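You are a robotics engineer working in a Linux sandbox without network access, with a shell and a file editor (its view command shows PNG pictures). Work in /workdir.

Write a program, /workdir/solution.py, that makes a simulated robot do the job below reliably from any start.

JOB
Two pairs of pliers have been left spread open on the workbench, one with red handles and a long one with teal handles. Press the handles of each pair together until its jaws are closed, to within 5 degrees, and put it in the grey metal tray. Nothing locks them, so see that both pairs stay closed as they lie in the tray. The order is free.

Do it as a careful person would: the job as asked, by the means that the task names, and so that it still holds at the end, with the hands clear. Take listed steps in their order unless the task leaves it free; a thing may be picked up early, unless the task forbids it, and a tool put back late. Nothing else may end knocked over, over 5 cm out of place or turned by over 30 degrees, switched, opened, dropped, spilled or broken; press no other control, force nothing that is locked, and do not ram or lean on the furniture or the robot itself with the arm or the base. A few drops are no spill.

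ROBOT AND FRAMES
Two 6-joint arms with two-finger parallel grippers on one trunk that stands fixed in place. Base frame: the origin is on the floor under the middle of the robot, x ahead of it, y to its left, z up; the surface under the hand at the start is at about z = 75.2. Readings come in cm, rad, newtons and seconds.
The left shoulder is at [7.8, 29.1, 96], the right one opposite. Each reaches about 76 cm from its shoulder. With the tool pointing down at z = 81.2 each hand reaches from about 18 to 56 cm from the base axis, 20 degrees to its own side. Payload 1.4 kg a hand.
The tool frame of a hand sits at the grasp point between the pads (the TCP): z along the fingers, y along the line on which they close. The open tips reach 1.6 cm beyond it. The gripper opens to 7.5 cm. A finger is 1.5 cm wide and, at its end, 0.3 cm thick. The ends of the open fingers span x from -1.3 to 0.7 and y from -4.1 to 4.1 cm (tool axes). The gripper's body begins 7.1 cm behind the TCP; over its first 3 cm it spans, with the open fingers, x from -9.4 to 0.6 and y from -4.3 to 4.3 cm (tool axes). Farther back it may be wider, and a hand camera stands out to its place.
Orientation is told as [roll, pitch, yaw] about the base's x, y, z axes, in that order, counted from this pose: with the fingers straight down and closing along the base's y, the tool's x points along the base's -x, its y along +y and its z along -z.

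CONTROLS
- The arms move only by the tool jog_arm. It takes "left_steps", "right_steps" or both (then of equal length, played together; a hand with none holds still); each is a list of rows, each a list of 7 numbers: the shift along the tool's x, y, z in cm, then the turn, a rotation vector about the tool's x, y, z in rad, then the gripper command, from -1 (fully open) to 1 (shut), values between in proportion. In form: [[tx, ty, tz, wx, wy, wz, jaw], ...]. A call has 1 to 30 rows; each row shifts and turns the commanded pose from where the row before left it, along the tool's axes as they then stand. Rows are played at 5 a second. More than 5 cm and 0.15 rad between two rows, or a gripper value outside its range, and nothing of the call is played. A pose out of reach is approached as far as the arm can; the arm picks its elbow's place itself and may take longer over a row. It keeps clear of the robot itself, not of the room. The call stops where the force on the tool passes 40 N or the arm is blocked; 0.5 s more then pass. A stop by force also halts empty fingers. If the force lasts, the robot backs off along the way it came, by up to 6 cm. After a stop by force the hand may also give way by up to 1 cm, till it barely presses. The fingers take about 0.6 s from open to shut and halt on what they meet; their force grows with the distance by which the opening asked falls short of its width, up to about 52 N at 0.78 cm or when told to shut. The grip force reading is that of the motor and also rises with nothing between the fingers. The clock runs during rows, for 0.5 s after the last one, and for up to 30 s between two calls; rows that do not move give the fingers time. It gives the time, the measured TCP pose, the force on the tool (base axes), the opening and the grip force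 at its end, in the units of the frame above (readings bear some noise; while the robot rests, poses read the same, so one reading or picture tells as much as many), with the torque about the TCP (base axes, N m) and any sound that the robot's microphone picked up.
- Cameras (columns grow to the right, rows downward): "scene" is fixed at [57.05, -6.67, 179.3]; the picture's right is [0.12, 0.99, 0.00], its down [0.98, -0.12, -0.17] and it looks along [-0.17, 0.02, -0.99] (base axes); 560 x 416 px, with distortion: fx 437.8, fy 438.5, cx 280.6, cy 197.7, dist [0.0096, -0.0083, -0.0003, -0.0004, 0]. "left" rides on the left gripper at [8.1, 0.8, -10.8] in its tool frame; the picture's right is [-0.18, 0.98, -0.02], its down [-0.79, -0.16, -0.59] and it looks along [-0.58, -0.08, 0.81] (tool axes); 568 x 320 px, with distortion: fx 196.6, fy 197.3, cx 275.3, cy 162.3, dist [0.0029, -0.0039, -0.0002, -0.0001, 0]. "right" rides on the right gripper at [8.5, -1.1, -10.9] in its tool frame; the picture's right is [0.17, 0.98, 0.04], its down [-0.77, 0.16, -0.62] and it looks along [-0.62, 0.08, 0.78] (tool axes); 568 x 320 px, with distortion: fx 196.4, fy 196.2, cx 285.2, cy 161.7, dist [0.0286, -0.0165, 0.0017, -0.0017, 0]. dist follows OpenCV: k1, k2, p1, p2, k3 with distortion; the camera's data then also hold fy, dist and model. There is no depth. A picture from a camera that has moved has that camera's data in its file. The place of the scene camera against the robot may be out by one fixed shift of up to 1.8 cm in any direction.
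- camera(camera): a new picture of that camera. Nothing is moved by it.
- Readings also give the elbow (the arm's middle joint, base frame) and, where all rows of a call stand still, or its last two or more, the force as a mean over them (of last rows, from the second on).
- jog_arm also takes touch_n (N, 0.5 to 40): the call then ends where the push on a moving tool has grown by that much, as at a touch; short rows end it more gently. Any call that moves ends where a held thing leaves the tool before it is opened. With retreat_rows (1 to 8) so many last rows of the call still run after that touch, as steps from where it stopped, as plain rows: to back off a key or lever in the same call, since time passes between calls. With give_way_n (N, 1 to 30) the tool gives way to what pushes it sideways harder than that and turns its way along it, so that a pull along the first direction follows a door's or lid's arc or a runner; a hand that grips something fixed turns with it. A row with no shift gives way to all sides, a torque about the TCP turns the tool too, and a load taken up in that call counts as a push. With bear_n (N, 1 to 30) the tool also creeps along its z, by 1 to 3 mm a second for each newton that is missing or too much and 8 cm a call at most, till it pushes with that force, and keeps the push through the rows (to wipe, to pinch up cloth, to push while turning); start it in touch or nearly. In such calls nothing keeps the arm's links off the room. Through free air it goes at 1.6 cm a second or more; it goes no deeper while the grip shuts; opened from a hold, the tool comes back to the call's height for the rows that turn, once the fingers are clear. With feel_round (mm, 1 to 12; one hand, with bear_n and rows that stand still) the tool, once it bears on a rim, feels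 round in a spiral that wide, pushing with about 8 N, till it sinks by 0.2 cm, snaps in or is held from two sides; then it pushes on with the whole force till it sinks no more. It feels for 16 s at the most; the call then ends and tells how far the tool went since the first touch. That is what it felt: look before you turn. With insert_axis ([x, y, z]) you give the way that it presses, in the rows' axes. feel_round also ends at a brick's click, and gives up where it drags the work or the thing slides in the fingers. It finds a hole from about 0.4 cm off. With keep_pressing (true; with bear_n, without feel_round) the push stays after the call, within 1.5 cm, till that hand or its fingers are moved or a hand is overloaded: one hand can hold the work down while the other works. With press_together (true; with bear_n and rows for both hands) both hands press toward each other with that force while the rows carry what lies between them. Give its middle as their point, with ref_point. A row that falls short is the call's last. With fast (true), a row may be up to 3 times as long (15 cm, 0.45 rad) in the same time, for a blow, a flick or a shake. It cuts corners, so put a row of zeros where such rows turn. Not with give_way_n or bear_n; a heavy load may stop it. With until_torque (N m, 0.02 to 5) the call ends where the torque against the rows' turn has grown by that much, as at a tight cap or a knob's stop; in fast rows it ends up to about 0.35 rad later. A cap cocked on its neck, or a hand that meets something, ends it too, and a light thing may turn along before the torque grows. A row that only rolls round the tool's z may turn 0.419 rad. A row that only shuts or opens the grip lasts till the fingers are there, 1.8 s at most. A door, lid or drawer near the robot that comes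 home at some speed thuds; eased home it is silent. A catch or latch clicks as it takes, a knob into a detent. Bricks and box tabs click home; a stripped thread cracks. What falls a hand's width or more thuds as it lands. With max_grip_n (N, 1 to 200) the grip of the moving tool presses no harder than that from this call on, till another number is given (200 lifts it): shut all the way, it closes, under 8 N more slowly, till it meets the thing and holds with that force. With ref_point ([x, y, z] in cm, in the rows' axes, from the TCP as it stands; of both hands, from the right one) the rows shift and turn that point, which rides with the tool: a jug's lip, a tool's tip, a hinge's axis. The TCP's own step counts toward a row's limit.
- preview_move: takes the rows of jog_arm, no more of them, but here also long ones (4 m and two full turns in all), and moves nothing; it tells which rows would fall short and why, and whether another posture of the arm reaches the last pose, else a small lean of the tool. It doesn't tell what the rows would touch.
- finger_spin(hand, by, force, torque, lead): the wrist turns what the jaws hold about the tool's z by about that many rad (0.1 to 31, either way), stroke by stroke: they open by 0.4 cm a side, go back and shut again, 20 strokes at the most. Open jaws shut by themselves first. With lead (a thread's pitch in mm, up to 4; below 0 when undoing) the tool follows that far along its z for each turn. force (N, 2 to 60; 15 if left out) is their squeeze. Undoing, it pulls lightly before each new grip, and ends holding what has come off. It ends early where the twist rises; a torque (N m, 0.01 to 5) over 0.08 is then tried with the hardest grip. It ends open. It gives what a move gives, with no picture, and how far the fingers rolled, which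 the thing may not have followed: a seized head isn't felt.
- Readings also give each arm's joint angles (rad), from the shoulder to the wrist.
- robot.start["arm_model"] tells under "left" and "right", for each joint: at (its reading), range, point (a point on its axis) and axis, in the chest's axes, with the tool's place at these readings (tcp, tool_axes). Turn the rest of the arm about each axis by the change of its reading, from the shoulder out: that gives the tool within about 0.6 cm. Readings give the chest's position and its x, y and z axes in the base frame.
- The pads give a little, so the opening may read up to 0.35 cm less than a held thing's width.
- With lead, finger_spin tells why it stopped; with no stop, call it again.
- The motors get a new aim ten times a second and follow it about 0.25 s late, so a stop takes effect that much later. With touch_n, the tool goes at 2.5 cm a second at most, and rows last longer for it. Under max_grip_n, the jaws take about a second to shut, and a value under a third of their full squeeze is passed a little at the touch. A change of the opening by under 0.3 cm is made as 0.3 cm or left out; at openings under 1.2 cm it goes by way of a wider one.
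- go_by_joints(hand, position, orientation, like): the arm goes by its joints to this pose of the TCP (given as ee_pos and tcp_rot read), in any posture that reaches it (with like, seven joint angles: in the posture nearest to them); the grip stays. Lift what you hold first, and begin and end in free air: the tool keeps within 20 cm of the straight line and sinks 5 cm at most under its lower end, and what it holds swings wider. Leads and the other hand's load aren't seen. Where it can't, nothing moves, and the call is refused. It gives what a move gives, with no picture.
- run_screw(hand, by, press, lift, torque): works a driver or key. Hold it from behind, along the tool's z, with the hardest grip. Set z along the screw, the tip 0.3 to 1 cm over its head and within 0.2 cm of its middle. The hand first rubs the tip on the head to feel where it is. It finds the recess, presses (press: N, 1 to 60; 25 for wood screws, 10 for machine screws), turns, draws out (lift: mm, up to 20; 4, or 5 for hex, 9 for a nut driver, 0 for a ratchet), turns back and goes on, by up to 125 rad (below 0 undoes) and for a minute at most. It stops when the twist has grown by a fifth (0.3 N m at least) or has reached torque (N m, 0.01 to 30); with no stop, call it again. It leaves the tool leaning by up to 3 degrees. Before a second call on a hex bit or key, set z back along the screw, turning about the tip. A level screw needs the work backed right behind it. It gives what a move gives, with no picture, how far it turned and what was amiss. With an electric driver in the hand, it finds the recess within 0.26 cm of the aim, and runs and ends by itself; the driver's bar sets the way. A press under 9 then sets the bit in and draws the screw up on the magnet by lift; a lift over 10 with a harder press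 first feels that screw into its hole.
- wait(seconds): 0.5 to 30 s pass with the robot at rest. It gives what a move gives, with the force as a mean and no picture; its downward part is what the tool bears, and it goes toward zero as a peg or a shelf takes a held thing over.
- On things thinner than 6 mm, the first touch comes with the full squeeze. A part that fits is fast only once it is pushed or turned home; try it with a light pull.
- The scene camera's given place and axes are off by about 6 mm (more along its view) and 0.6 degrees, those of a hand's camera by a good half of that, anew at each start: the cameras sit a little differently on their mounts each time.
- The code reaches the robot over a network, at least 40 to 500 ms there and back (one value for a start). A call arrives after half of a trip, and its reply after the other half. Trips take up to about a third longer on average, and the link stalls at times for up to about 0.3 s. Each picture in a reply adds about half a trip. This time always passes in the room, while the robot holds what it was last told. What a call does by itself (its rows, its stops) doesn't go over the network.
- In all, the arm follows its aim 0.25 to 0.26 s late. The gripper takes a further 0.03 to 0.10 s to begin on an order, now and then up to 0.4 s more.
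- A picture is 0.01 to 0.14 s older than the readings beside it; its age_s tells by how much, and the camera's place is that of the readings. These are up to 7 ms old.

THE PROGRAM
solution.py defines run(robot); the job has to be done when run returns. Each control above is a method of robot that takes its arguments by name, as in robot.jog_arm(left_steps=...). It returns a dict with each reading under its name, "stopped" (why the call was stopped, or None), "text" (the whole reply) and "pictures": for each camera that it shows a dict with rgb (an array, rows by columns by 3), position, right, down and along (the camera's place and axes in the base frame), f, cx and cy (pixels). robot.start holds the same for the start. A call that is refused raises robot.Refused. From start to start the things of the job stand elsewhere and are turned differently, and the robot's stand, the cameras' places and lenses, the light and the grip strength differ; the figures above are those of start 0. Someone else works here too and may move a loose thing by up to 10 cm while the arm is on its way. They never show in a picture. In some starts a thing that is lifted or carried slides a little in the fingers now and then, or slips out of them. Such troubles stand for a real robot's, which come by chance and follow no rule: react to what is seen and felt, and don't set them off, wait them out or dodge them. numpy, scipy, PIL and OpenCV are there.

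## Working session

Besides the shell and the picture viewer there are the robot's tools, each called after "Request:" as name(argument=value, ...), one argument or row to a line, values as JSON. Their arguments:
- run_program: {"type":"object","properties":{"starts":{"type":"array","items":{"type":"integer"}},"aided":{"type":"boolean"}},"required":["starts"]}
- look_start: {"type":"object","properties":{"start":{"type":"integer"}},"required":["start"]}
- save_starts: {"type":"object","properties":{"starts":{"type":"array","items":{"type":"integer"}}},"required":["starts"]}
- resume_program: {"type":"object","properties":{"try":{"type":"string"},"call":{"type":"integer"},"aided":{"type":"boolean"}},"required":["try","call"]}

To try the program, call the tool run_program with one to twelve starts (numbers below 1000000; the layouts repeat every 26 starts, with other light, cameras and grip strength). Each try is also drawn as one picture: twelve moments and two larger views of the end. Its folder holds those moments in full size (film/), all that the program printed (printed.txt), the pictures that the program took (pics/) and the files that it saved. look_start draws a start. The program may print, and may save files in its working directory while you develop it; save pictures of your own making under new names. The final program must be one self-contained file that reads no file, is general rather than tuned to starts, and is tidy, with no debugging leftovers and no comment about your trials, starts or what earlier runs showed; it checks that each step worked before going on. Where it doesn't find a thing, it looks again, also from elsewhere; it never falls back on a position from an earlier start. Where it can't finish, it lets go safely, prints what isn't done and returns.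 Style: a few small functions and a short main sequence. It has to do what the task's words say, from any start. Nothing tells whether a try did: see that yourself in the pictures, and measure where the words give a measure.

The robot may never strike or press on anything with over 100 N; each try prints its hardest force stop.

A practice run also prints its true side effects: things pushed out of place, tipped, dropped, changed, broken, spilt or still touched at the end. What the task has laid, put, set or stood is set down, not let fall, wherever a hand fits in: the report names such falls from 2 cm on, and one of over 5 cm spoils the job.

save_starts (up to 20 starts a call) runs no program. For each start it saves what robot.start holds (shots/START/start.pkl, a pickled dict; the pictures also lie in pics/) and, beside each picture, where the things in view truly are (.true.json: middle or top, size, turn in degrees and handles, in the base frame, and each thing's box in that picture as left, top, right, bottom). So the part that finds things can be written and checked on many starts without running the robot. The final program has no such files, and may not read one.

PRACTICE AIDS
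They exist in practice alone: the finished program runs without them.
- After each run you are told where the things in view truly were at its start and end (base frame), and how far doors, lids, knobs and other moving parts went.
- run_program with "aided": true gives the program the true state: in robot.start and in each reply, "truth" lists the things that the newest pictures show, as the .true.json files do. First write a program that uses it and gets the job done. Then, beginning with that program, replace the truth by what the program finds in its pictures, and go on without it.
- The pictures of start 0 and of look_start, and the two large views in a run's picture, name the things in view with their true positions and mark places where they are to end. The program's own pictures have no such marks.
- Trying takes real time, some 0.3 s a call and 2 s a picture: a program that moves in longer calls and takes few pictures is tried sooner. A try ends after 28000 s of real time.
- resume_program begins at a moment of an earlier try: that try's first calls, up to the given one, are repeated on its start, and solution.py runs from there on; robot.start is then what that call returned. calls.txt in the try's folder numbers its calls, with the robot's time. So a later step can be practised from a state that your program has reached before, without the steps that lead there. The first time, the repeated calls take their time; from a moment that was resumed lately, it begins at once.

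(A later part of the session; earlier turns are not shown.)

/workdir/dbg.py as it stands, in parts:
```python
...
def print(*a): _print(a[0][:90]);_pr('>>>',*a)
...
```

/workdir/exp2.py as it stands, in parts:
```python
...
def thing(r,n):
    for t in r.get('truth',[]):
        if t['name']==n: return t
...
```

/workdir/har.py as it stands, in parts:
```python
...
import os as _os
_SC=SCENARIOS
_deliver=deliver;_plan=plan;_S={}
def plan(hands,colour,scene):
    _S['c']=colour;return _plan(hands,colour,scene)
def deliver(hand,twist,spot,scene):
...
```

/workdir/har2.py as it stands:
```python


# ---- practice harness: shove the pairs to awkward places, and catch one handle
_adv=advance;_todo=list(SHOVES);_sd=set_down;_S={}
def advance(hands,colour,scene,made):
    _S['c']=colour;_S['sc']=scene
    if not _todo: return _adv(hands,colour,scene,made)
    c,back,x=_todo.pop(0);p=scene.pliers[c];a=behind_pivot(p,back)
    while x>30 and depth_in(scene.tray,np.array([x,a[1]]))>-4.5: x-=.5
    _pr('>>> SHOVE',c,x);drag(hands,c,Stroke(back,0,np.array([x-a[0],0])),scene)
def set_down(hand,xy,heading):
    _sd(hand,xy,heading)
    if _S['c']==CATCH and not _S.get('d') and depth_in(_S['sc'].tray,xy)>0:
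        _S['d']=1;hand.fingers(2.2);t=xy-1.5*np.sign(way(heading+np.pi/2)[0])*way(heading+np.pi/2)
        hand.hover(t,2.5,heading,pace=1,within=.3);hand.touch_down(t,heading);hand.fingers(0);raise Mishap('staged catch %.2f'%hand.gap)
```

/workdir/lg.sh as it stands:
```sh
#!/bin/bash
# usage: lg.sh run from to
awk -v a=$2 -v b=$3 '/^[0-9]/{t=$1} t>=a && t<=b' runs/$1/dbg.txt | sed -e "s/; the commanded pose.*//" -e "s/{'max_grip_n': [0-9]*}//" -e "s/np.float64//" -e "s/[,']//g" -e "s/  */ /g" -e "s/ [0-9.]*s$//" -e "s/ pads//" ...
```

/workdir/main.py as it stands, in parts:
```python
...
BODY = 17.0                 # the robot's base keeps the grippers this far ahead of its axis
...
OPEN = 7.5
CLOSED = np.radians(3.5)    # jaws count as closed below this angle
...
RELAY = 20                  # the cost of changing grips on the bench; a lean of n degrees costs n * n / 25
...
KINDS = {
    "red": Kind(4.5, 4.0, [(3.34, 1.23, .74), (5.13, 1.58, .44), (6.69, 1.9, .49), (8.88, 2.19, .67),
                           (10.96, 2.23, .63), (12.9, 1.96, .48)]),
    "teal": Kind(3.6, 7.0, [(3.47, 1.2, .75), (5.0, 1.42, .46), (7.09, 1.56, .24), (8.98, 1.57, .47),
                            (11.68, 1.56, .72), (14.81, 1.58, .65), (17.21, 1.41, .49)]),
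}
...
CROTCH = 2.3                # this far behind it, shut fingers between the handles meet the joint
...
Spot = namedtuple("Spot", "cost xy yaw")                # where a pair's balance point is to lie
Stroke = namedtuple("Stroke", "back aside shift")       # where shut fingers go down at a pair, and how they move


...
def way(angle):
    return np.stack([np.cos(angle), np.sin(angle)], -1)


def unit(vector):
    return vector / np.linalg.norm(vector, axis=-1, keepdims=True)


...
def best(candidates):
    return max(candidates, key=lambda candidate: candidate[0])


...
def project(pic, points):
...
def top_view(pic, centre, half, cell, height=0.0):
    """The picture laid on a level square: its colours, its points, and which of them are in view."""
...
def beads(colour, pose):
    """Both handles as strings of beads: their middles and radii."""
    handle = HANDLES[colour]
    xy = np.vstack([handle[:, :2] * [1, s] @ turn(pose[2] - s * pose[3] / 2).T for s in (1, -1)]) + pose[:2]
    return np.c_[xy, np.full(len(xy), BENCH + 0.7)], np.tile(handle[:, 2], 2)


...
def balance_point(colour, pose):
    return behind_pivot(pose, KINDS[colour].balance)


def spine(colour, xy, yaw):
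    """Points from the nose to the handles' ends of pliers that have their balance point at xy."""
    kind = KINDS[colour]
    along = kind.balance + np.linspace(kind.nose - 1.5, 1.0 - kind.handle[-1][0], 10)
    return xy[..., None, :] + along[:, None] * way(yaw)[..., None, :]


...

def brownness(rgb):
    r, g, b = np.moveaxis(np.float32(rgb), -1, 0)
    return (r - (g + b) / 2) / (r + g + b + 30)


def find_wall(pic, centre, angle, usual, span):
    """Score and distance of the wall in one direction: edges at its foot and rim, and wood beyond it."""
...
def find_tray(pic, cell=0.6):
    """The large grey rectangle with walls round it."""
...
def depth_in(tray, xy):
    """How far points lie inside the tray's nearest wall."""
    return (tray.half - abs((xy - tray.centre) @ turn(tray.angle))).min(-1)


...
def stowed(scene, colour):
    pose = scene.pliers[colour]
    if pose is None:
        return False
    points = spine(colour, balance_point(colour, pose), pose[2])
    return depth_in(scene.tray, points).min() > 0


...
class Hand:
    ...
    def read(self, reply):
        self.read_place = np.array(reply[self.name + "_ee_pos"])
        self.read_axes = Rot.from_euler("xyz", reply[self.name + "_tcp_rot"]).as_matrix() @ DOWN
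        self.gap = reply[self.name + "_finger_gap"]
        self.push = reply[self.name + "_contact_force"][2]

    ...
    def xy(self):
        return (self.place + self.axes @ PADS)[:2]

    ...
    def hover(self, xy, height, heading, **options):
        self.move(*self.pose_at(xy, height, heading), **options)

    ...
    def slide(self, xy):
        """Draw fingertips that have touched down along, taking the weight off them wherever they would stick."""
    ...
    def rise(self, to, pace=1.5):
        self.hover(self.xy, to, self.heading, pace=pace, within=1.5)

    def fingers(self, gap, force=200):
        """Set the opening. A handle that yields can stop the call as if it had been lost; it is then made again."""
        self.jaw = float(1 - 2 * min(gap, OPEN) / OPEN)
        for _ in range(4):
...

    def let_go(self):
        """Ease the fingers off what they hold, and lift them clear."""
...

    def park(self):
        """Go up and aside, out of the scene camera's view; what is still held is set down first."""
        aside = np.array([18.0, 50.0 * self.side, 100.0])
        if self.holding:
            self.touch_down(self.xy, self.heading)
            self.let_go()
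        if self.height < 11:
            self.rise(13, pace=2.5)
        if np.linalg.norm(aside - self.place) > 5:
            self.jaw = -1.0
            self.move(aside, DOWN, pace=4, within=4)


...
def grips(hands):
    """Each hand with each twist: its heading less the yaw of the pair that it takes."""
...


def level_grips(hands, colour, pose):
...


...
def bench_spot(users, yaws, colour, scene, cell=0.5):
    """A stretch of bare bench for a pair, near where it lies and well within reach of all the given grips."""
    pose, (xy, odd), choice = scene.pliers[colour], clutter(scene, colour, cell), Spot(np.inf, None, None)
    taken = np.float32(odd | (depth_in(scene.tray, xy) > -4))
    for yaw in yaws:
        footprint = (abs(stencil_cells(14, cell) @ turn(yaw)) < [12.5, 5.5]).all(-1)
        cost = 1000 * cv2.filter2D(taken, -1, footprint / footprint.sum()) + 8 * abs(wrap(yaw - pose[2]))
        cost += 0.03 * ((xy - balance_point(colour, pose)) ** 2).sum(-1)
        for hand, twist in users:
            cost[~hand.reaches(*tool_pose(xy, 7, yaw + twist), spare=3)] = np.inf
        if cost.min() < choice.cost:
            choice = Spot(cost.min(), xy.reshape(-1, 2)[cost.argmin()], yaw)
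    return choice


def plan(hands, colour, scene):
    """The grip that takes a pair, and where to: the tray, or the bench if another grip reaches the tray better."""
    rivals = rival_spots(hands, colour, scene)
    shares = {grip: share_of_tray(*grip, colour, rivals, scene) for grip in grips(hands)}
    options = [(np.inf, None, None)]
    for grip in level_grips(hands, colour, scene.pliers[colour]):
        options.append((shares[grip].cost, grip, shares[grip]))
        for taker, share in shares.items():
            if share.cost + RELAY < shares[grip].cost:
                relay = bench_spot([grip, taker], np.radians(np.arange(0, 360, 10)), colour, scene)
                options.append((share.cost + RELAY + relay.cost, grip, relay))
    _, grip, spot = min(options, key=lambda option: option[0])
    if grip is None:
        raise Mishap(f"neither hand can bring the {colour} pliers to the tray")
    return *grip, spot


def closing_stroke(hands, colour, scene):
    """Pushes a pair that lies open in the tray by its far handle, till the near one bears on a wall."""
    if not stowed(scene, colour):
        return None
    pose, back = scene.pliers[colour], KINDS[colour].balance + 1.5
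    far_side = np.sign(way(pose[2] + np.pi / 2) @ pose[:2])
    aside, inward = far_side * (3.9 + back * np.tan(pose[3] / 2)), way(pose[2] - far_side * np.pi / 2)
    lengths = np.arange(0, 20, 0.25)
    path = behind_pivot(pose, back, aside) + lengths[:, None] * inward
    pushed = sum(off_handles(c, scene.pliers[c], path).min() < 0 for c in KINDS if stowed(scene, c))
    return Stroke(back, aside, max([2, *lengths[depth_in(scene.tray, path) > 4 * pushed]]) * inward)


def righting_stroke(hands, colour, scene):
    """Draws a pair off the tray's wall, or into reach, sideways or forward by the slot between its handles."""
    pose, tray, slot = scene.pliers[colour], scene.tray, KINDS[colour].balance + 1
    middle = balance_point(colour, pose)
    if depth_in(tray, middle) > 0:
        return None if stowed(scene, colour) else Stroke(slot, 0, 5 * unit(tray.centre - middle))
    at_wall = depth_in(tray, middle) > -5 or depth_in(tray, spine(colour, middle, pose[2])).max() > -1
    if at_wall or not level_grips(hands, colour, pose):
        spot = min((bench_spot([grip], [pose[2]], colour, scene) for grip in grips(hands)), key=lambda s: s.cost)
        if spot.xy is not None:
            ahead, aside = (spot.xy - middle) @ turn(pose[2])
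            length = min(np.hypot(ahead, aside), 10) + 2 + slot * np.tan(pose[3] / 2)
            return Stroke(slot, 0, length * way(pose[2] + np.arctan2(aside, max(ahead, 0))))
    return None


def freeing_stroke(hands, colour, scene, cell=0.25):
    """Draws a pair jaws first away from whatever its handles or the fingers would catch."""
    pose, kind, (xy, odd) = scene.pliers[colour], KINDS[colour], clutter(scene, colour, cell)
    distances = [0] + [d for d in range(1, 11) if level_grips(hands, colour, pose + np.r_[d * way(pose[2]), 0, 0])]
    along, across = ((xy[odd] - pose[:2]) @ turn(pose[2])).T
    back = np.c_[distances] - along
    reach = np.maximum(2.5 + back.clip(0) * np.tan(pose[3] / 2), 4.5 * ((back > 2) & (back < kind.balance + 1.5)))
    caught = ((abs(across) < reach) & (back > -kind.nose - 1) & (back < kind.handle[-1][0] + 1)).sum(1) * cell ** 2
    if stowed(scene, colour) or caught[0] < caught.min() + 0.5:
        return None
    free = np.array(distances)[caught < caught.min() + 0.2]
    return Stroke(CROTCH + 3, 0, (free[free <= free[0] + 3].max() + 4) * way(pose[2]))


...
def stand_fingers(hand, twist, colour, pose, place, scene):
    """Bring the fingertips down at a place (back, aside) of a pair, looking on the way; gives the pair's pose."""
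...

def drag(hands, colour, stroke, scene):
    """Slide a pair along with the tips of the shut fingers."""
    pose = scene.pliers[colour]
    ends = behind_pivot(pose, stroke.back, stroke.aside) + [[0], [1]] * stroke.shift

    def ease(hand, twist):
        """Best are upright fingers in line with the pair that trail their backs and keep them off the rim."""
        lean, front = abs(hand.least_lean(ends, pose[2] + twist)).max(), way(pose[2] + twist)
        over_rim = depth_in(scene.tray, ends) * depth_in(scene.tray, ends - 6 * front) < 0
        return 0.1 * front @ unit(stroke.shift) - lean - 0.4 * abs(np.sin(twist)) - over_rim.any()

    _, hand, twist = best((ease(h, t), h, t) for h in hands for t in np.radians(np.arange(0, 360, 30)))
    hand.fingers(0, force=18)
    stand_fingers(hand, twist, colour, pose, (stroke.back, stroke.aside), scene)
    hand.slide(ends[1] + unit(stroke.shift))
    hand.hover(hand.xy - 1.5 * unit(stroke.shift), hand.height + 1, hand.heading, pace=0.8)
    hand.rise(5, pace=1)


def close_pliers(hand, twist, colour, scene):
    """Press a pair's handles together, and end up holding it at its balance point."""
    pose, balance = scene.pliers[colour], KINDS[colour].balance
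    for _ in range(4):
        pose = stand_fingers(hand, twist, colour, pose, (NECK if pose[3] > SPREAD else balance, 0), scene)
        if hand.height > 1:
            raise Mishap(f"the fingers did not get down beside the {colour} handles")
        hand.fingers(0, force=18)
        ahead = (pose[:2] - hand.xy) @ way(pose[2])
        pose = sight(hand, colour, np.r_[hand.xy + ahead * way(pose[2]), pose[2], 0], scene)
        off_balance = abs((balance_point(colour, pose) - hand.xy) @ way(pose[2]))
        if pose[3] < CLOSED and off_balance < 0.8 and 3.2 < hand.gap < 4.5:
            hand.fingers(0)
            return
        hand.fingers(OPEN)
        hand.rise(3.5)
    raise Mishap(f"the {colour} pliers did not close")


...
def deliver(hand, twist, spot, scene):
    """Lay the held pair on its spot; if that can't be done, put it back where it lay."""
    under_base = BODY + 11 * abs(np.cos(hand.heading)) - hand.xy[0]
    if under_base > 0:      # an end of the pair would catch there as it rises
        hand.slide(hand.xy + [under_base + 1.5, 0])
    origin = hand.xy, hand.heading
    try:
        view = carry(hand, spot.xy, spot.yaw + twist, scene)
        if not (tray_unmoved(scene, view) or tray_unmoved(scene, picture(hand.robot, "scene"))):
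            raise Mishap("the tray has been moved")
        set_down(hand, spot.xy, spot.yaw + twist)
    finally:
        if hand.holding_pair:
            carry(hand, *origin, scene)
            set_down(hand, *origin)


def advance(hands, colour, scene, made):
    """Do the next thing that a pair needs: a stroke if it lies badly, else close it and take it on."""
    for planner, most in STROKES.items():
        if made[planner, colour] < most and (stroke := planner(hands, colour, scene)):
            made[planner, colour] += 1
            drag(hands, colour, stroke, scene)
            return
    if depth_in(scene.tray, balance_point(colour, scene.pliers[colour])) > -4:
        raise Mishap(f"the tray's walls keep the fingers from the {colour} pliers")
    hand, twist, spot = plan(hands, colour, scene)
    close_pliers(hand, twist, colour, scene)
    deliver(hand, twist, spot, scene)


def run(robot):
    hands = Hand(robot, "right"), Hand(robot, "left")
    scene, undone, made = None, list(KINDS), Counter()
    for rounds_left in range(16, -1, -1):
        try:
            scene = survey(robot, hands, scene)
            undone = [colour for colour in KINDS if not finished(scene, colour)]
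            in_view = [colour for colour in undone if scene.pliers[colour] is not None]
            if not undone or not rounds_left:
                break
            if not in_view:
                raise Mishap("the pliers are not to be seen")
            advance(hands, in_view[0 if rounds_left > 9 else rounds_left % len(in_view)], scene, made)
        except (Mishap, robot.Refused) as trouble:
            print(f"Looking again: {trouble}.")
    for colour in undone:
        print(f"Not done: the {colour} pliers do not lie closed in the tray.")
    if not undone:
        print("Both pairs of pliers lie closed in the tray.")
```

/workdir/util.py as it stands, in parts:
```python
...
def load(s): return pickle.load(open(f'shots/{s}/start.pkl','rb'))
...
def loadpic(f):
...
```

View /workdir/m1.png

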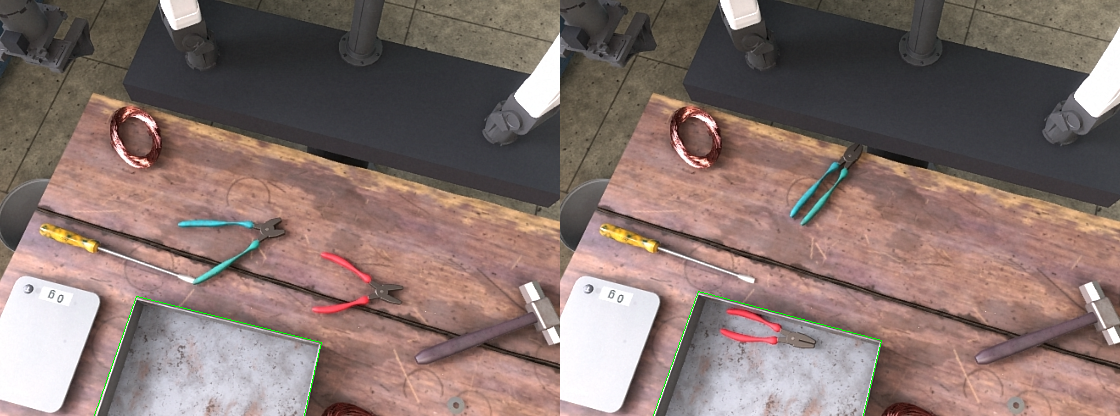

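```bash
cd /workdir && python3 - <<'EOF'
s=open('main.py').read()
def rep(a,b):
    global s
    assert s.count(a)==1,a
    s=s.replace(a,b)
rep('''Stroke = namedtuple("Stroke", "back aside shift")       # where shut fingers go down at a pair, and how they move
''','''Stroke = namedtuple("Stroke", "back aside gap shift")   # where and how far open fingers go down, and how they move
''')
rep('''    return Stroke(back, aside, max([2,''','''    return Stroke(back, aside, 0, max([2,''')
rep('''    return Stroke(CROTCH + 3, 0, (free''','''    return Stroke(CROTCH + 3, 0, 0, (free''')
i=s.index('def righting_stroke(');j=s.index('def freeing_stroke(')
s=s[:i]+'''def stroke_for(colour, pose, shift):
    """Moves a pair by the slot between its handles; backward, where the fingers would leave the slot, by a pinch."""
    slot = KINDS[colour].balance + 1
    if unit(shift) @ way(pose[2]) > -0.5:
        return Stroke(slot, 0, 0, shift + (2 + slot * np.tan(pose[3] / 2)) * unit(shift))
    side = np.sign(shift @ way(pose[2] + np.pi / 2)) * (pose[3] > 2 * CLOSED)
    return Stroke(slot + 4, side * (2 + (slot + 4) * np.tan(pose[3] / 2)), OPEN, shift + unit(shift))


def righting_stroke(hands, colour, scene):
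    """Draws a pair off the tray's wall, out from under the robot's base, or into reach."""
    pose, tray = scene.pliers[colour], scene.tray
    middle = balance_point(colour, pose)
    points = spine(colour, middle, pose[2])
    if depth_in(tray, middle) > 0:
        return None if stowed(scene, colour) else stroke_for(colour, pose, 3 * unit(tray.centre - middle))
    at_wall = depth_in(tray, middle) > -5 or depth_in(tray, points).max() > -1
    if at_wall or points[:, 0].min() < BODY + 2 or not level_grips(hands, colour, pose):
        spot = min((bench_spot([grip], [pose[2]], colour, scene) for grip in grips(hands)), key=lambda s: s.cost)
        if spot.xy is not None:
            return stroke_for(colour, pose, min(np.linalg.norm(spot.xy - middle), 10) * unit(spot.xy - middle))
    return None


'''+s[j:]
rep('''    taken = np.float32(odd | (depth_in(scene.tray, xy) > -4))
''','''    taken = np.float32(odd | (depth_in(scene.tray, xy) > -4) | (xy[..., 0] < BODY + 1))
''')
i=s.index('def drag(');j=s.index('def close_pliers(')
d=s[i:j]
d=d.replace('"""Slide a pair along with the tips of the shut fingers."""','"""Slide a pair along with the fingertips."""')
k=d.index('    _, hand, twist = best(')
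d=d[:k]+'''    twists = np.radians(np.arange(0, 360, 180 if stroke.gap else 30))
    _, hand, twist = best((ease(h, t), h, t) for h in hands for t in twists)
    hand.fingers(stroke.gap, force=18)
    stand_fingers(hand, twist, colour, pose, (stroke.back, stroke.aside), scene)
    hand.fingers(0, force=18)
    hand.slide(ends[1] + unit(stroke.shift))
    if hand.holding:
        hand.let_go()
    else:
        hand.hover(hand.xy - 1.5 * unit(stroke.shift), hand.height + 1, hand.heading, pace=0.8)
        hand.rise(5, pace=1)


'''
s=s[:i]+d+s[j:]
rep('''    under_base = BODY + 11 * abs(np.cos(hand.heading)) - hand.xy[0]
    if under_base > 0:      # an end of the pair would catch there as it rises
        hand.slide(hand.xy + [under_base + 1.5, 0])
''','')
rep('''np.array([18.0, 50.0 * self.side, 100.0])''','''np.array([20.0, 50.0 * self.side, 100.0])''')
# grips that keep failing grow dearer
rep('''def plan(hands, colour, scene):''','''def plan(hands, colour, scene, failed):''')
rep('''        options.append((shares[grip].cost, grip, shares[grip]))
''','''        doubt = RELAY * max(failed[grip] - 1, 0)
        options.append((doubt + shares[grip].cost, grip, shares[grip]))
''')
rep('''options.append((share.cost + RELAY + relay.cost, grip, relay))''','''options.append((doubt + share.cost + RELAY + relay.cost, grip, relay))''')
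rep('''def advance(hands, colour, scene, made):''','''def advance(hands, colour, scene, made, failed):''')
rep('''    hand, twist, spot = plan(hands, colour, scene)
    close_pliers(hand, twist, colour, scene)
''','''    hand, twist, spot = plan(hands, colour, scene, failed)
    try:
        close_pliers(hand, twist, colour, scene)
    except Mishap:
        failed[hand, twist] += 1
        raise
''')
rep('''    scene, undone, made = None, list(KINDS), Counter()
''','''    scene, undone, made, failed = None, list(KINDS), Counter(), Counter()
''')
rep('''% len(in_view)], scene, made)''','''% len(in_view)], scene, made, failed)''')
rep('''    return depth_in(scene.tray, points).min() > 0
''','''    return depth_in(scene.tray, points).min() > -0.5
''')
open('main.py','w').write(s)
EOF
awk 'length>120' main.py
sed -i 's/def plan(hands,colour,scene):/def plan(hands,colour,scene,f):/; s/_plan(hands,colour,scene)/_plan(hands,colour,scene,f)/' har.py
sed -i 's/scene,made)/scene,made,f)/g; s/Stroke(back,0,np/Stroke(back,0,0,np/' har2.py
python3 - <<'EOF'
import numpy as np,glob,util,pickle
from main import *
np.set_printoptions(precision=2,suppress=True,linewidth=200)
C=pickle.load(open('cache3.pkl','rb'));W=[];R=[]
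for s,(f,t,pl) in C.items():
    pic=util.loadpic(f);v,g,seen=top_view(pic,(38,0),14,.5);W.append(np.median(brownness(v)[seen]))
    uv=np.int32(project(pic,beads('red',pl['red'].thing)[0]).round());R.append(np.median(brownness(pic['rgb'][uv[:,1],uv[:,0]])))
print('wood',np.percentile(W,[0,10,50,90,100]),'red',np.percentile(R,[0,10,50,90,100]))
print([p[-13:] for p in sorted(glob.glob('runs/028_start1046/pics/*scene.png'))][:12])
EOF
```

```text
wood [0.05 0.07 0.1  0.12 0.15] red [0.23 0.28 0.35 0.4  0.42]
['000_scene.png', '004_scene.png', '044_scene.png', '065_scene.png', '077_scene.png', '129_scene.png', '157_scene.png', '185_scene.png', '207_scene.png', '236_scene.png', '254_scene.png', '276_scene.png']
```

```bash
cd /workdir && grep -n "def stroke_for\|failed\[" main.py && python3 - <<'EOF'
s=open('main.py').read()
a='''def brownness(rgb):
    r, g, b = np.moveaxis(np.float32(rgb), -1, 0)
    return (r - (g + b) / 2) / (r + g + b + 30)
'''
b='''def brownness(rgb):
    """High for wood; near nought for grey metal, and for the stronger colours of the handles."""
    r, g, b = np.moveaxis(np.float32(rgb), -1, 0)
    warmth = (r - (g + b) / 2) / (r + g + b + 30)
    return np.clip(warmth, -0.06, np.maximum(0.38 - warmth, 0))
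'''
if a in s: open('main.py','w').write(s.replace(a,b))
EOF
cat > t13.py <<'EOF'
import numpy as np,glob,util,pickle,main_v4
from main import *
np.set_printoptions(precision=1,suppress=True,linewidth=200)
for n in ('157','185','207','236'):
    pic=util.loadpic(f'runs/028_start1046/pics/{n}_scene.png')
    print(n,[(round(f.thing.centre[0]-f.thing.half[0],1),round(f.quality,2)) for f in (main_v4.find_tray(pic),find_tray(pic))])
C=pickle.load(open('cache3.pkl','rb'));D=[]
for s,(f,t,pl) in C.items():
    n=find_tray(util.loadpic(f));D.append((abs(np.r_[n.thing.centre-t.thing.centre,n.thing.half-t.thing.half]).max(),np.degrees(abs(n.thing.angle-t.thing.angle)),100*(n.quality-t.quality),100*n.quality))
print('max',np.max(D,0),'min',np.min(D,0))
EOF
time python3 t13.py
```

```text
624:        doubt = RELAY * max(failed[grip] - 1, 0)
649:def stroke_for(colour, pose, shift):
827:        failed[hand, twist] += 1
157 [(np.float64(55.5), np.float64(0.76)), (np.float64(53.1), np.float64(0.76))]
185 [(np.float64(53.1), np.float64(0.76)), (np.float64(53.1), np.float64(0.77))]
207 [(np.float64(53.1), np.float64(0.76)), (np.float64(53.1), np.float64(0.77))]
236 [(np.float64(53.1), np.float64(0.76)), (np.float64(53.1), np.float64(0.77))]
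max [  0.    0.    0.3 117.6] min [ 0.   0.  -0.2 76.5]
real	3m57.800s
user	3m57.829s
sys	0m0.072s
```

```bash
cd /workdir && cat main.py dbg.py > solution.py; sed "s/SHOVES/[('teal',4.5,19.5)]/; s/CATCH/None/" har2.py >> solution.py; sed "s/SCENARIOS/[('red','6'),('teal','4')]/; s/_S\b/_S1/g" har.py >> solution.py; python3 -c "import solution"; cat > sm.sh <<'EOF'
#!/bin/bash
# short story of a debug run
./lg.sh $1 0 9999 | grep "find_pliers\|Stroke\|>>>\| plan" | awk '/find_pliers/{a[n++%2]=$0;next}{if($0!~/Looking|STAGED|SHOVE/)print a[0] a[1]; print}' | sed 's/find_pliers//g; s/[()]//g; s/\.[0-9]*//g; s/Stroke//' | cut -c1-80 | head -${2:-30}
EOF
chmod +x sm.sh
```

```text
(no output)
```

Request:
run_program(
  starts=[1053,1045,1046],
  aided=true,
)

```text
start 1053: the program ran to its end; ended at 348 s after 192 calls; force stops 0; side effects: none; picture: runs/029_start1053/film.png
truly, at the start (base frame, cm): 
truly, at the end (base frame, cm): 
truly, parts that move: combination pliers handle turns from 0 (shut) to 32 (open) degrees: 0 at the start, 0 to 0 on the way, 0 at the end; long pliers handle turns from 0 (shut) to 32 (open) degrees: 31.4 at the start, -0 to 32 on the way, -0 at the end; bent washer's raised half turns from 0 (shut) to 30 (open) degrees: 0 at the start, 0 to 0 on the way, 0 at the end; scrap scale tare button slides from 0 (shut) to 2 (open) mm: -0 at the start, -0 to -0 on the way, -0 at the end
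STAGED teal 4
Looking again: staged.
Both pairs of pliers lie closed in the tray.

start 1045: the program ran to its end; ended at 448 s after 250 calls; force stops 0; side effects: none; picture: runs/029_start1045/film.png
truly, at the start (base frame, cm): 
truly, at the end (base frame, cm): 
truly, parts that move: combination pliers handle turns from 0 (shut) to 32 (open) degrees: 0 at the start, 0 to 13.4 on the way, -0 at the end; long pliers handle turns from 0 (shut) to 32 (open) degrees: 31.5 at the start, -0 to 31.5 on the way, -0 at the end; bent washer's raised half turns from 0 (shut) to 30 (open) degrees: 0 at the start, 0 to 0 on the way, 0 at the end; scrap scale tare button slides from 0 (shut) to 2 (open) mm: -0 at the start, -0 to -0 on the way, -0 at the end
Looking again: the red pliers are no longer where they were.
STAGED teal 4
Looking again: staged.
Both pairs of pliers lie closed in the tray.

start 1046: the program ran to its end; ended at 368 s after 199 calls; force stops 0; side effects: none; picture: runs/029_start1046/film.png
truly, at the start (base frame, cm): 
truly, at the end (base frame, cm): 
truly, parts that move: combination pliers handle turns from 0 (shut) to 32 (open) degrees: 32 at the start, 0 to 32 on the way, -0 at the end; long pliers handle turns from 0 (shut) to 32 (open) degrees: 32 at the start, -0 to 32 on the way, 0 at the end; bent washer's raised half turns from 0 (shut) to 30 (open) degrees: 0 at the start, 0 to 0 on the way, 0 at the end; scrap scale tare button slides from 0 (shut) to 2 (open) mm: -0 at the start, -0 to -0 on the way, -0 at the end
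STAGED red 6
Looking again: staged.
Both pairs of pliers lie closed in the tray.
```

```bash
cd /workdir && for d in $(ls -d runs/* | tail -3); do echo == $d; ./sm.sh $(basename $d) 26; done
```

```text
== runs/029_start1045
>>> SHOVE teal 19
  [42 19 90 31] 0  [ 15 -6 165 31] 0
 plan red L 0 7 [40 5] 120
>>> Looking again: the red pliers are no longer where they were
  [37 20 81 31] 0  [ 15 -6 165 31] 0
 plan red L 0 8 [34 10] 130
  [ 31 13 132 -0] 0  [ 15 -6 165 31] 0
 plan red R 0 44 [ 68 -15 ] 84
  [ 69 -10 83 -0 ] 0  [ 15 -6 165 31] 0
 Ring_stroke back=12 aside=-5 gap=7 shift=[9 3]
  [ 69 -10 83 -0] 0  [ 24 0 149 32] 0
 plan teal R 0 17 [ 61 -14] 84
>>> STAGED teal 4
>>> Looking again: staged
  [ 69 -10 104 -0] 0  [65 -7 82 20] 0
 closing_stroke back=8 aside=-5 gap=0 shift=[-5 0 ]
  [ 17 45 274 13 ] 0  [63 -7 66 0] 0
 closing_stroke back=5 aside=-4 gap=0 shift=[-5 0]
  [63 -7 67 -4] 0  [ 58 31 108 22] 0
>>> Both pairs of pliers lie closed in the tray
== runs/029_start1046
>>> SHOVE teal 19
  [40 16 96 32] 0  [ 17 -12 173 30] 0
 plan red L 0 6 [37 6] 130
  [ 34 9 132 -0] 0  [ 17 -12 173 30] 0
 plan red R 0 29 [ 66 -14] 92
>>> STAGED red 6
>>> Looking again: staged
  [ 67 -10 92 6] 0  [ 17 -12 173 30] 0
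 closing_stroke back=5 aside=-4 gap=0 shift=[-13 -0]
  [ 54 -10 97 -0] 0  [ 17 -12 173 30] 0
 Ring_stroke back=8 aside=0 gap=0 shift=[ 7 12]
  [ 54 -10 97 -0] 0  [ 21 -3 172 32] 0
 plan teal R 0 17 [61 -9] 100
  [ 54 -10 97 -0] 0  [60 -2 98 0] 0
>>> Both pairs of pliers lie closed in the tray
== runs/029_start1053
>>> SHOVE teal 19
  [ 34 16 108 32] 0  [ 17 -12 167 31] 0
 plan red L 0 1 [32 7] 110
  [ 31 11 111 -0] 0  [ 17 -12 167 31] 0
 plan red R 3 32 [61 -1] 127
  [ 60 1 127 -0] 0  [ 17 -12 167 31 ] 0
 Ring_stroke back=12 aside=-5 gap=7 shift=[7 3]
  [ 60 1 127 -0] 0  [ 24 -4 152 32] 0
 plan teal R 0 15 [ 59 -14] 108
>>> STAGED teal 4
>>> Looking again: staged
  [ 60 1 127 -0] 0  [ 58 -7 115 24] 0
 closing_stroke back=8 aside=-5 gap=0 shift=[-9 -4]
  [ 60 1 127 -0] 0  [54 -8 99 0 ] 0
>>> Both pairs of pliers lie closed in the tray
```

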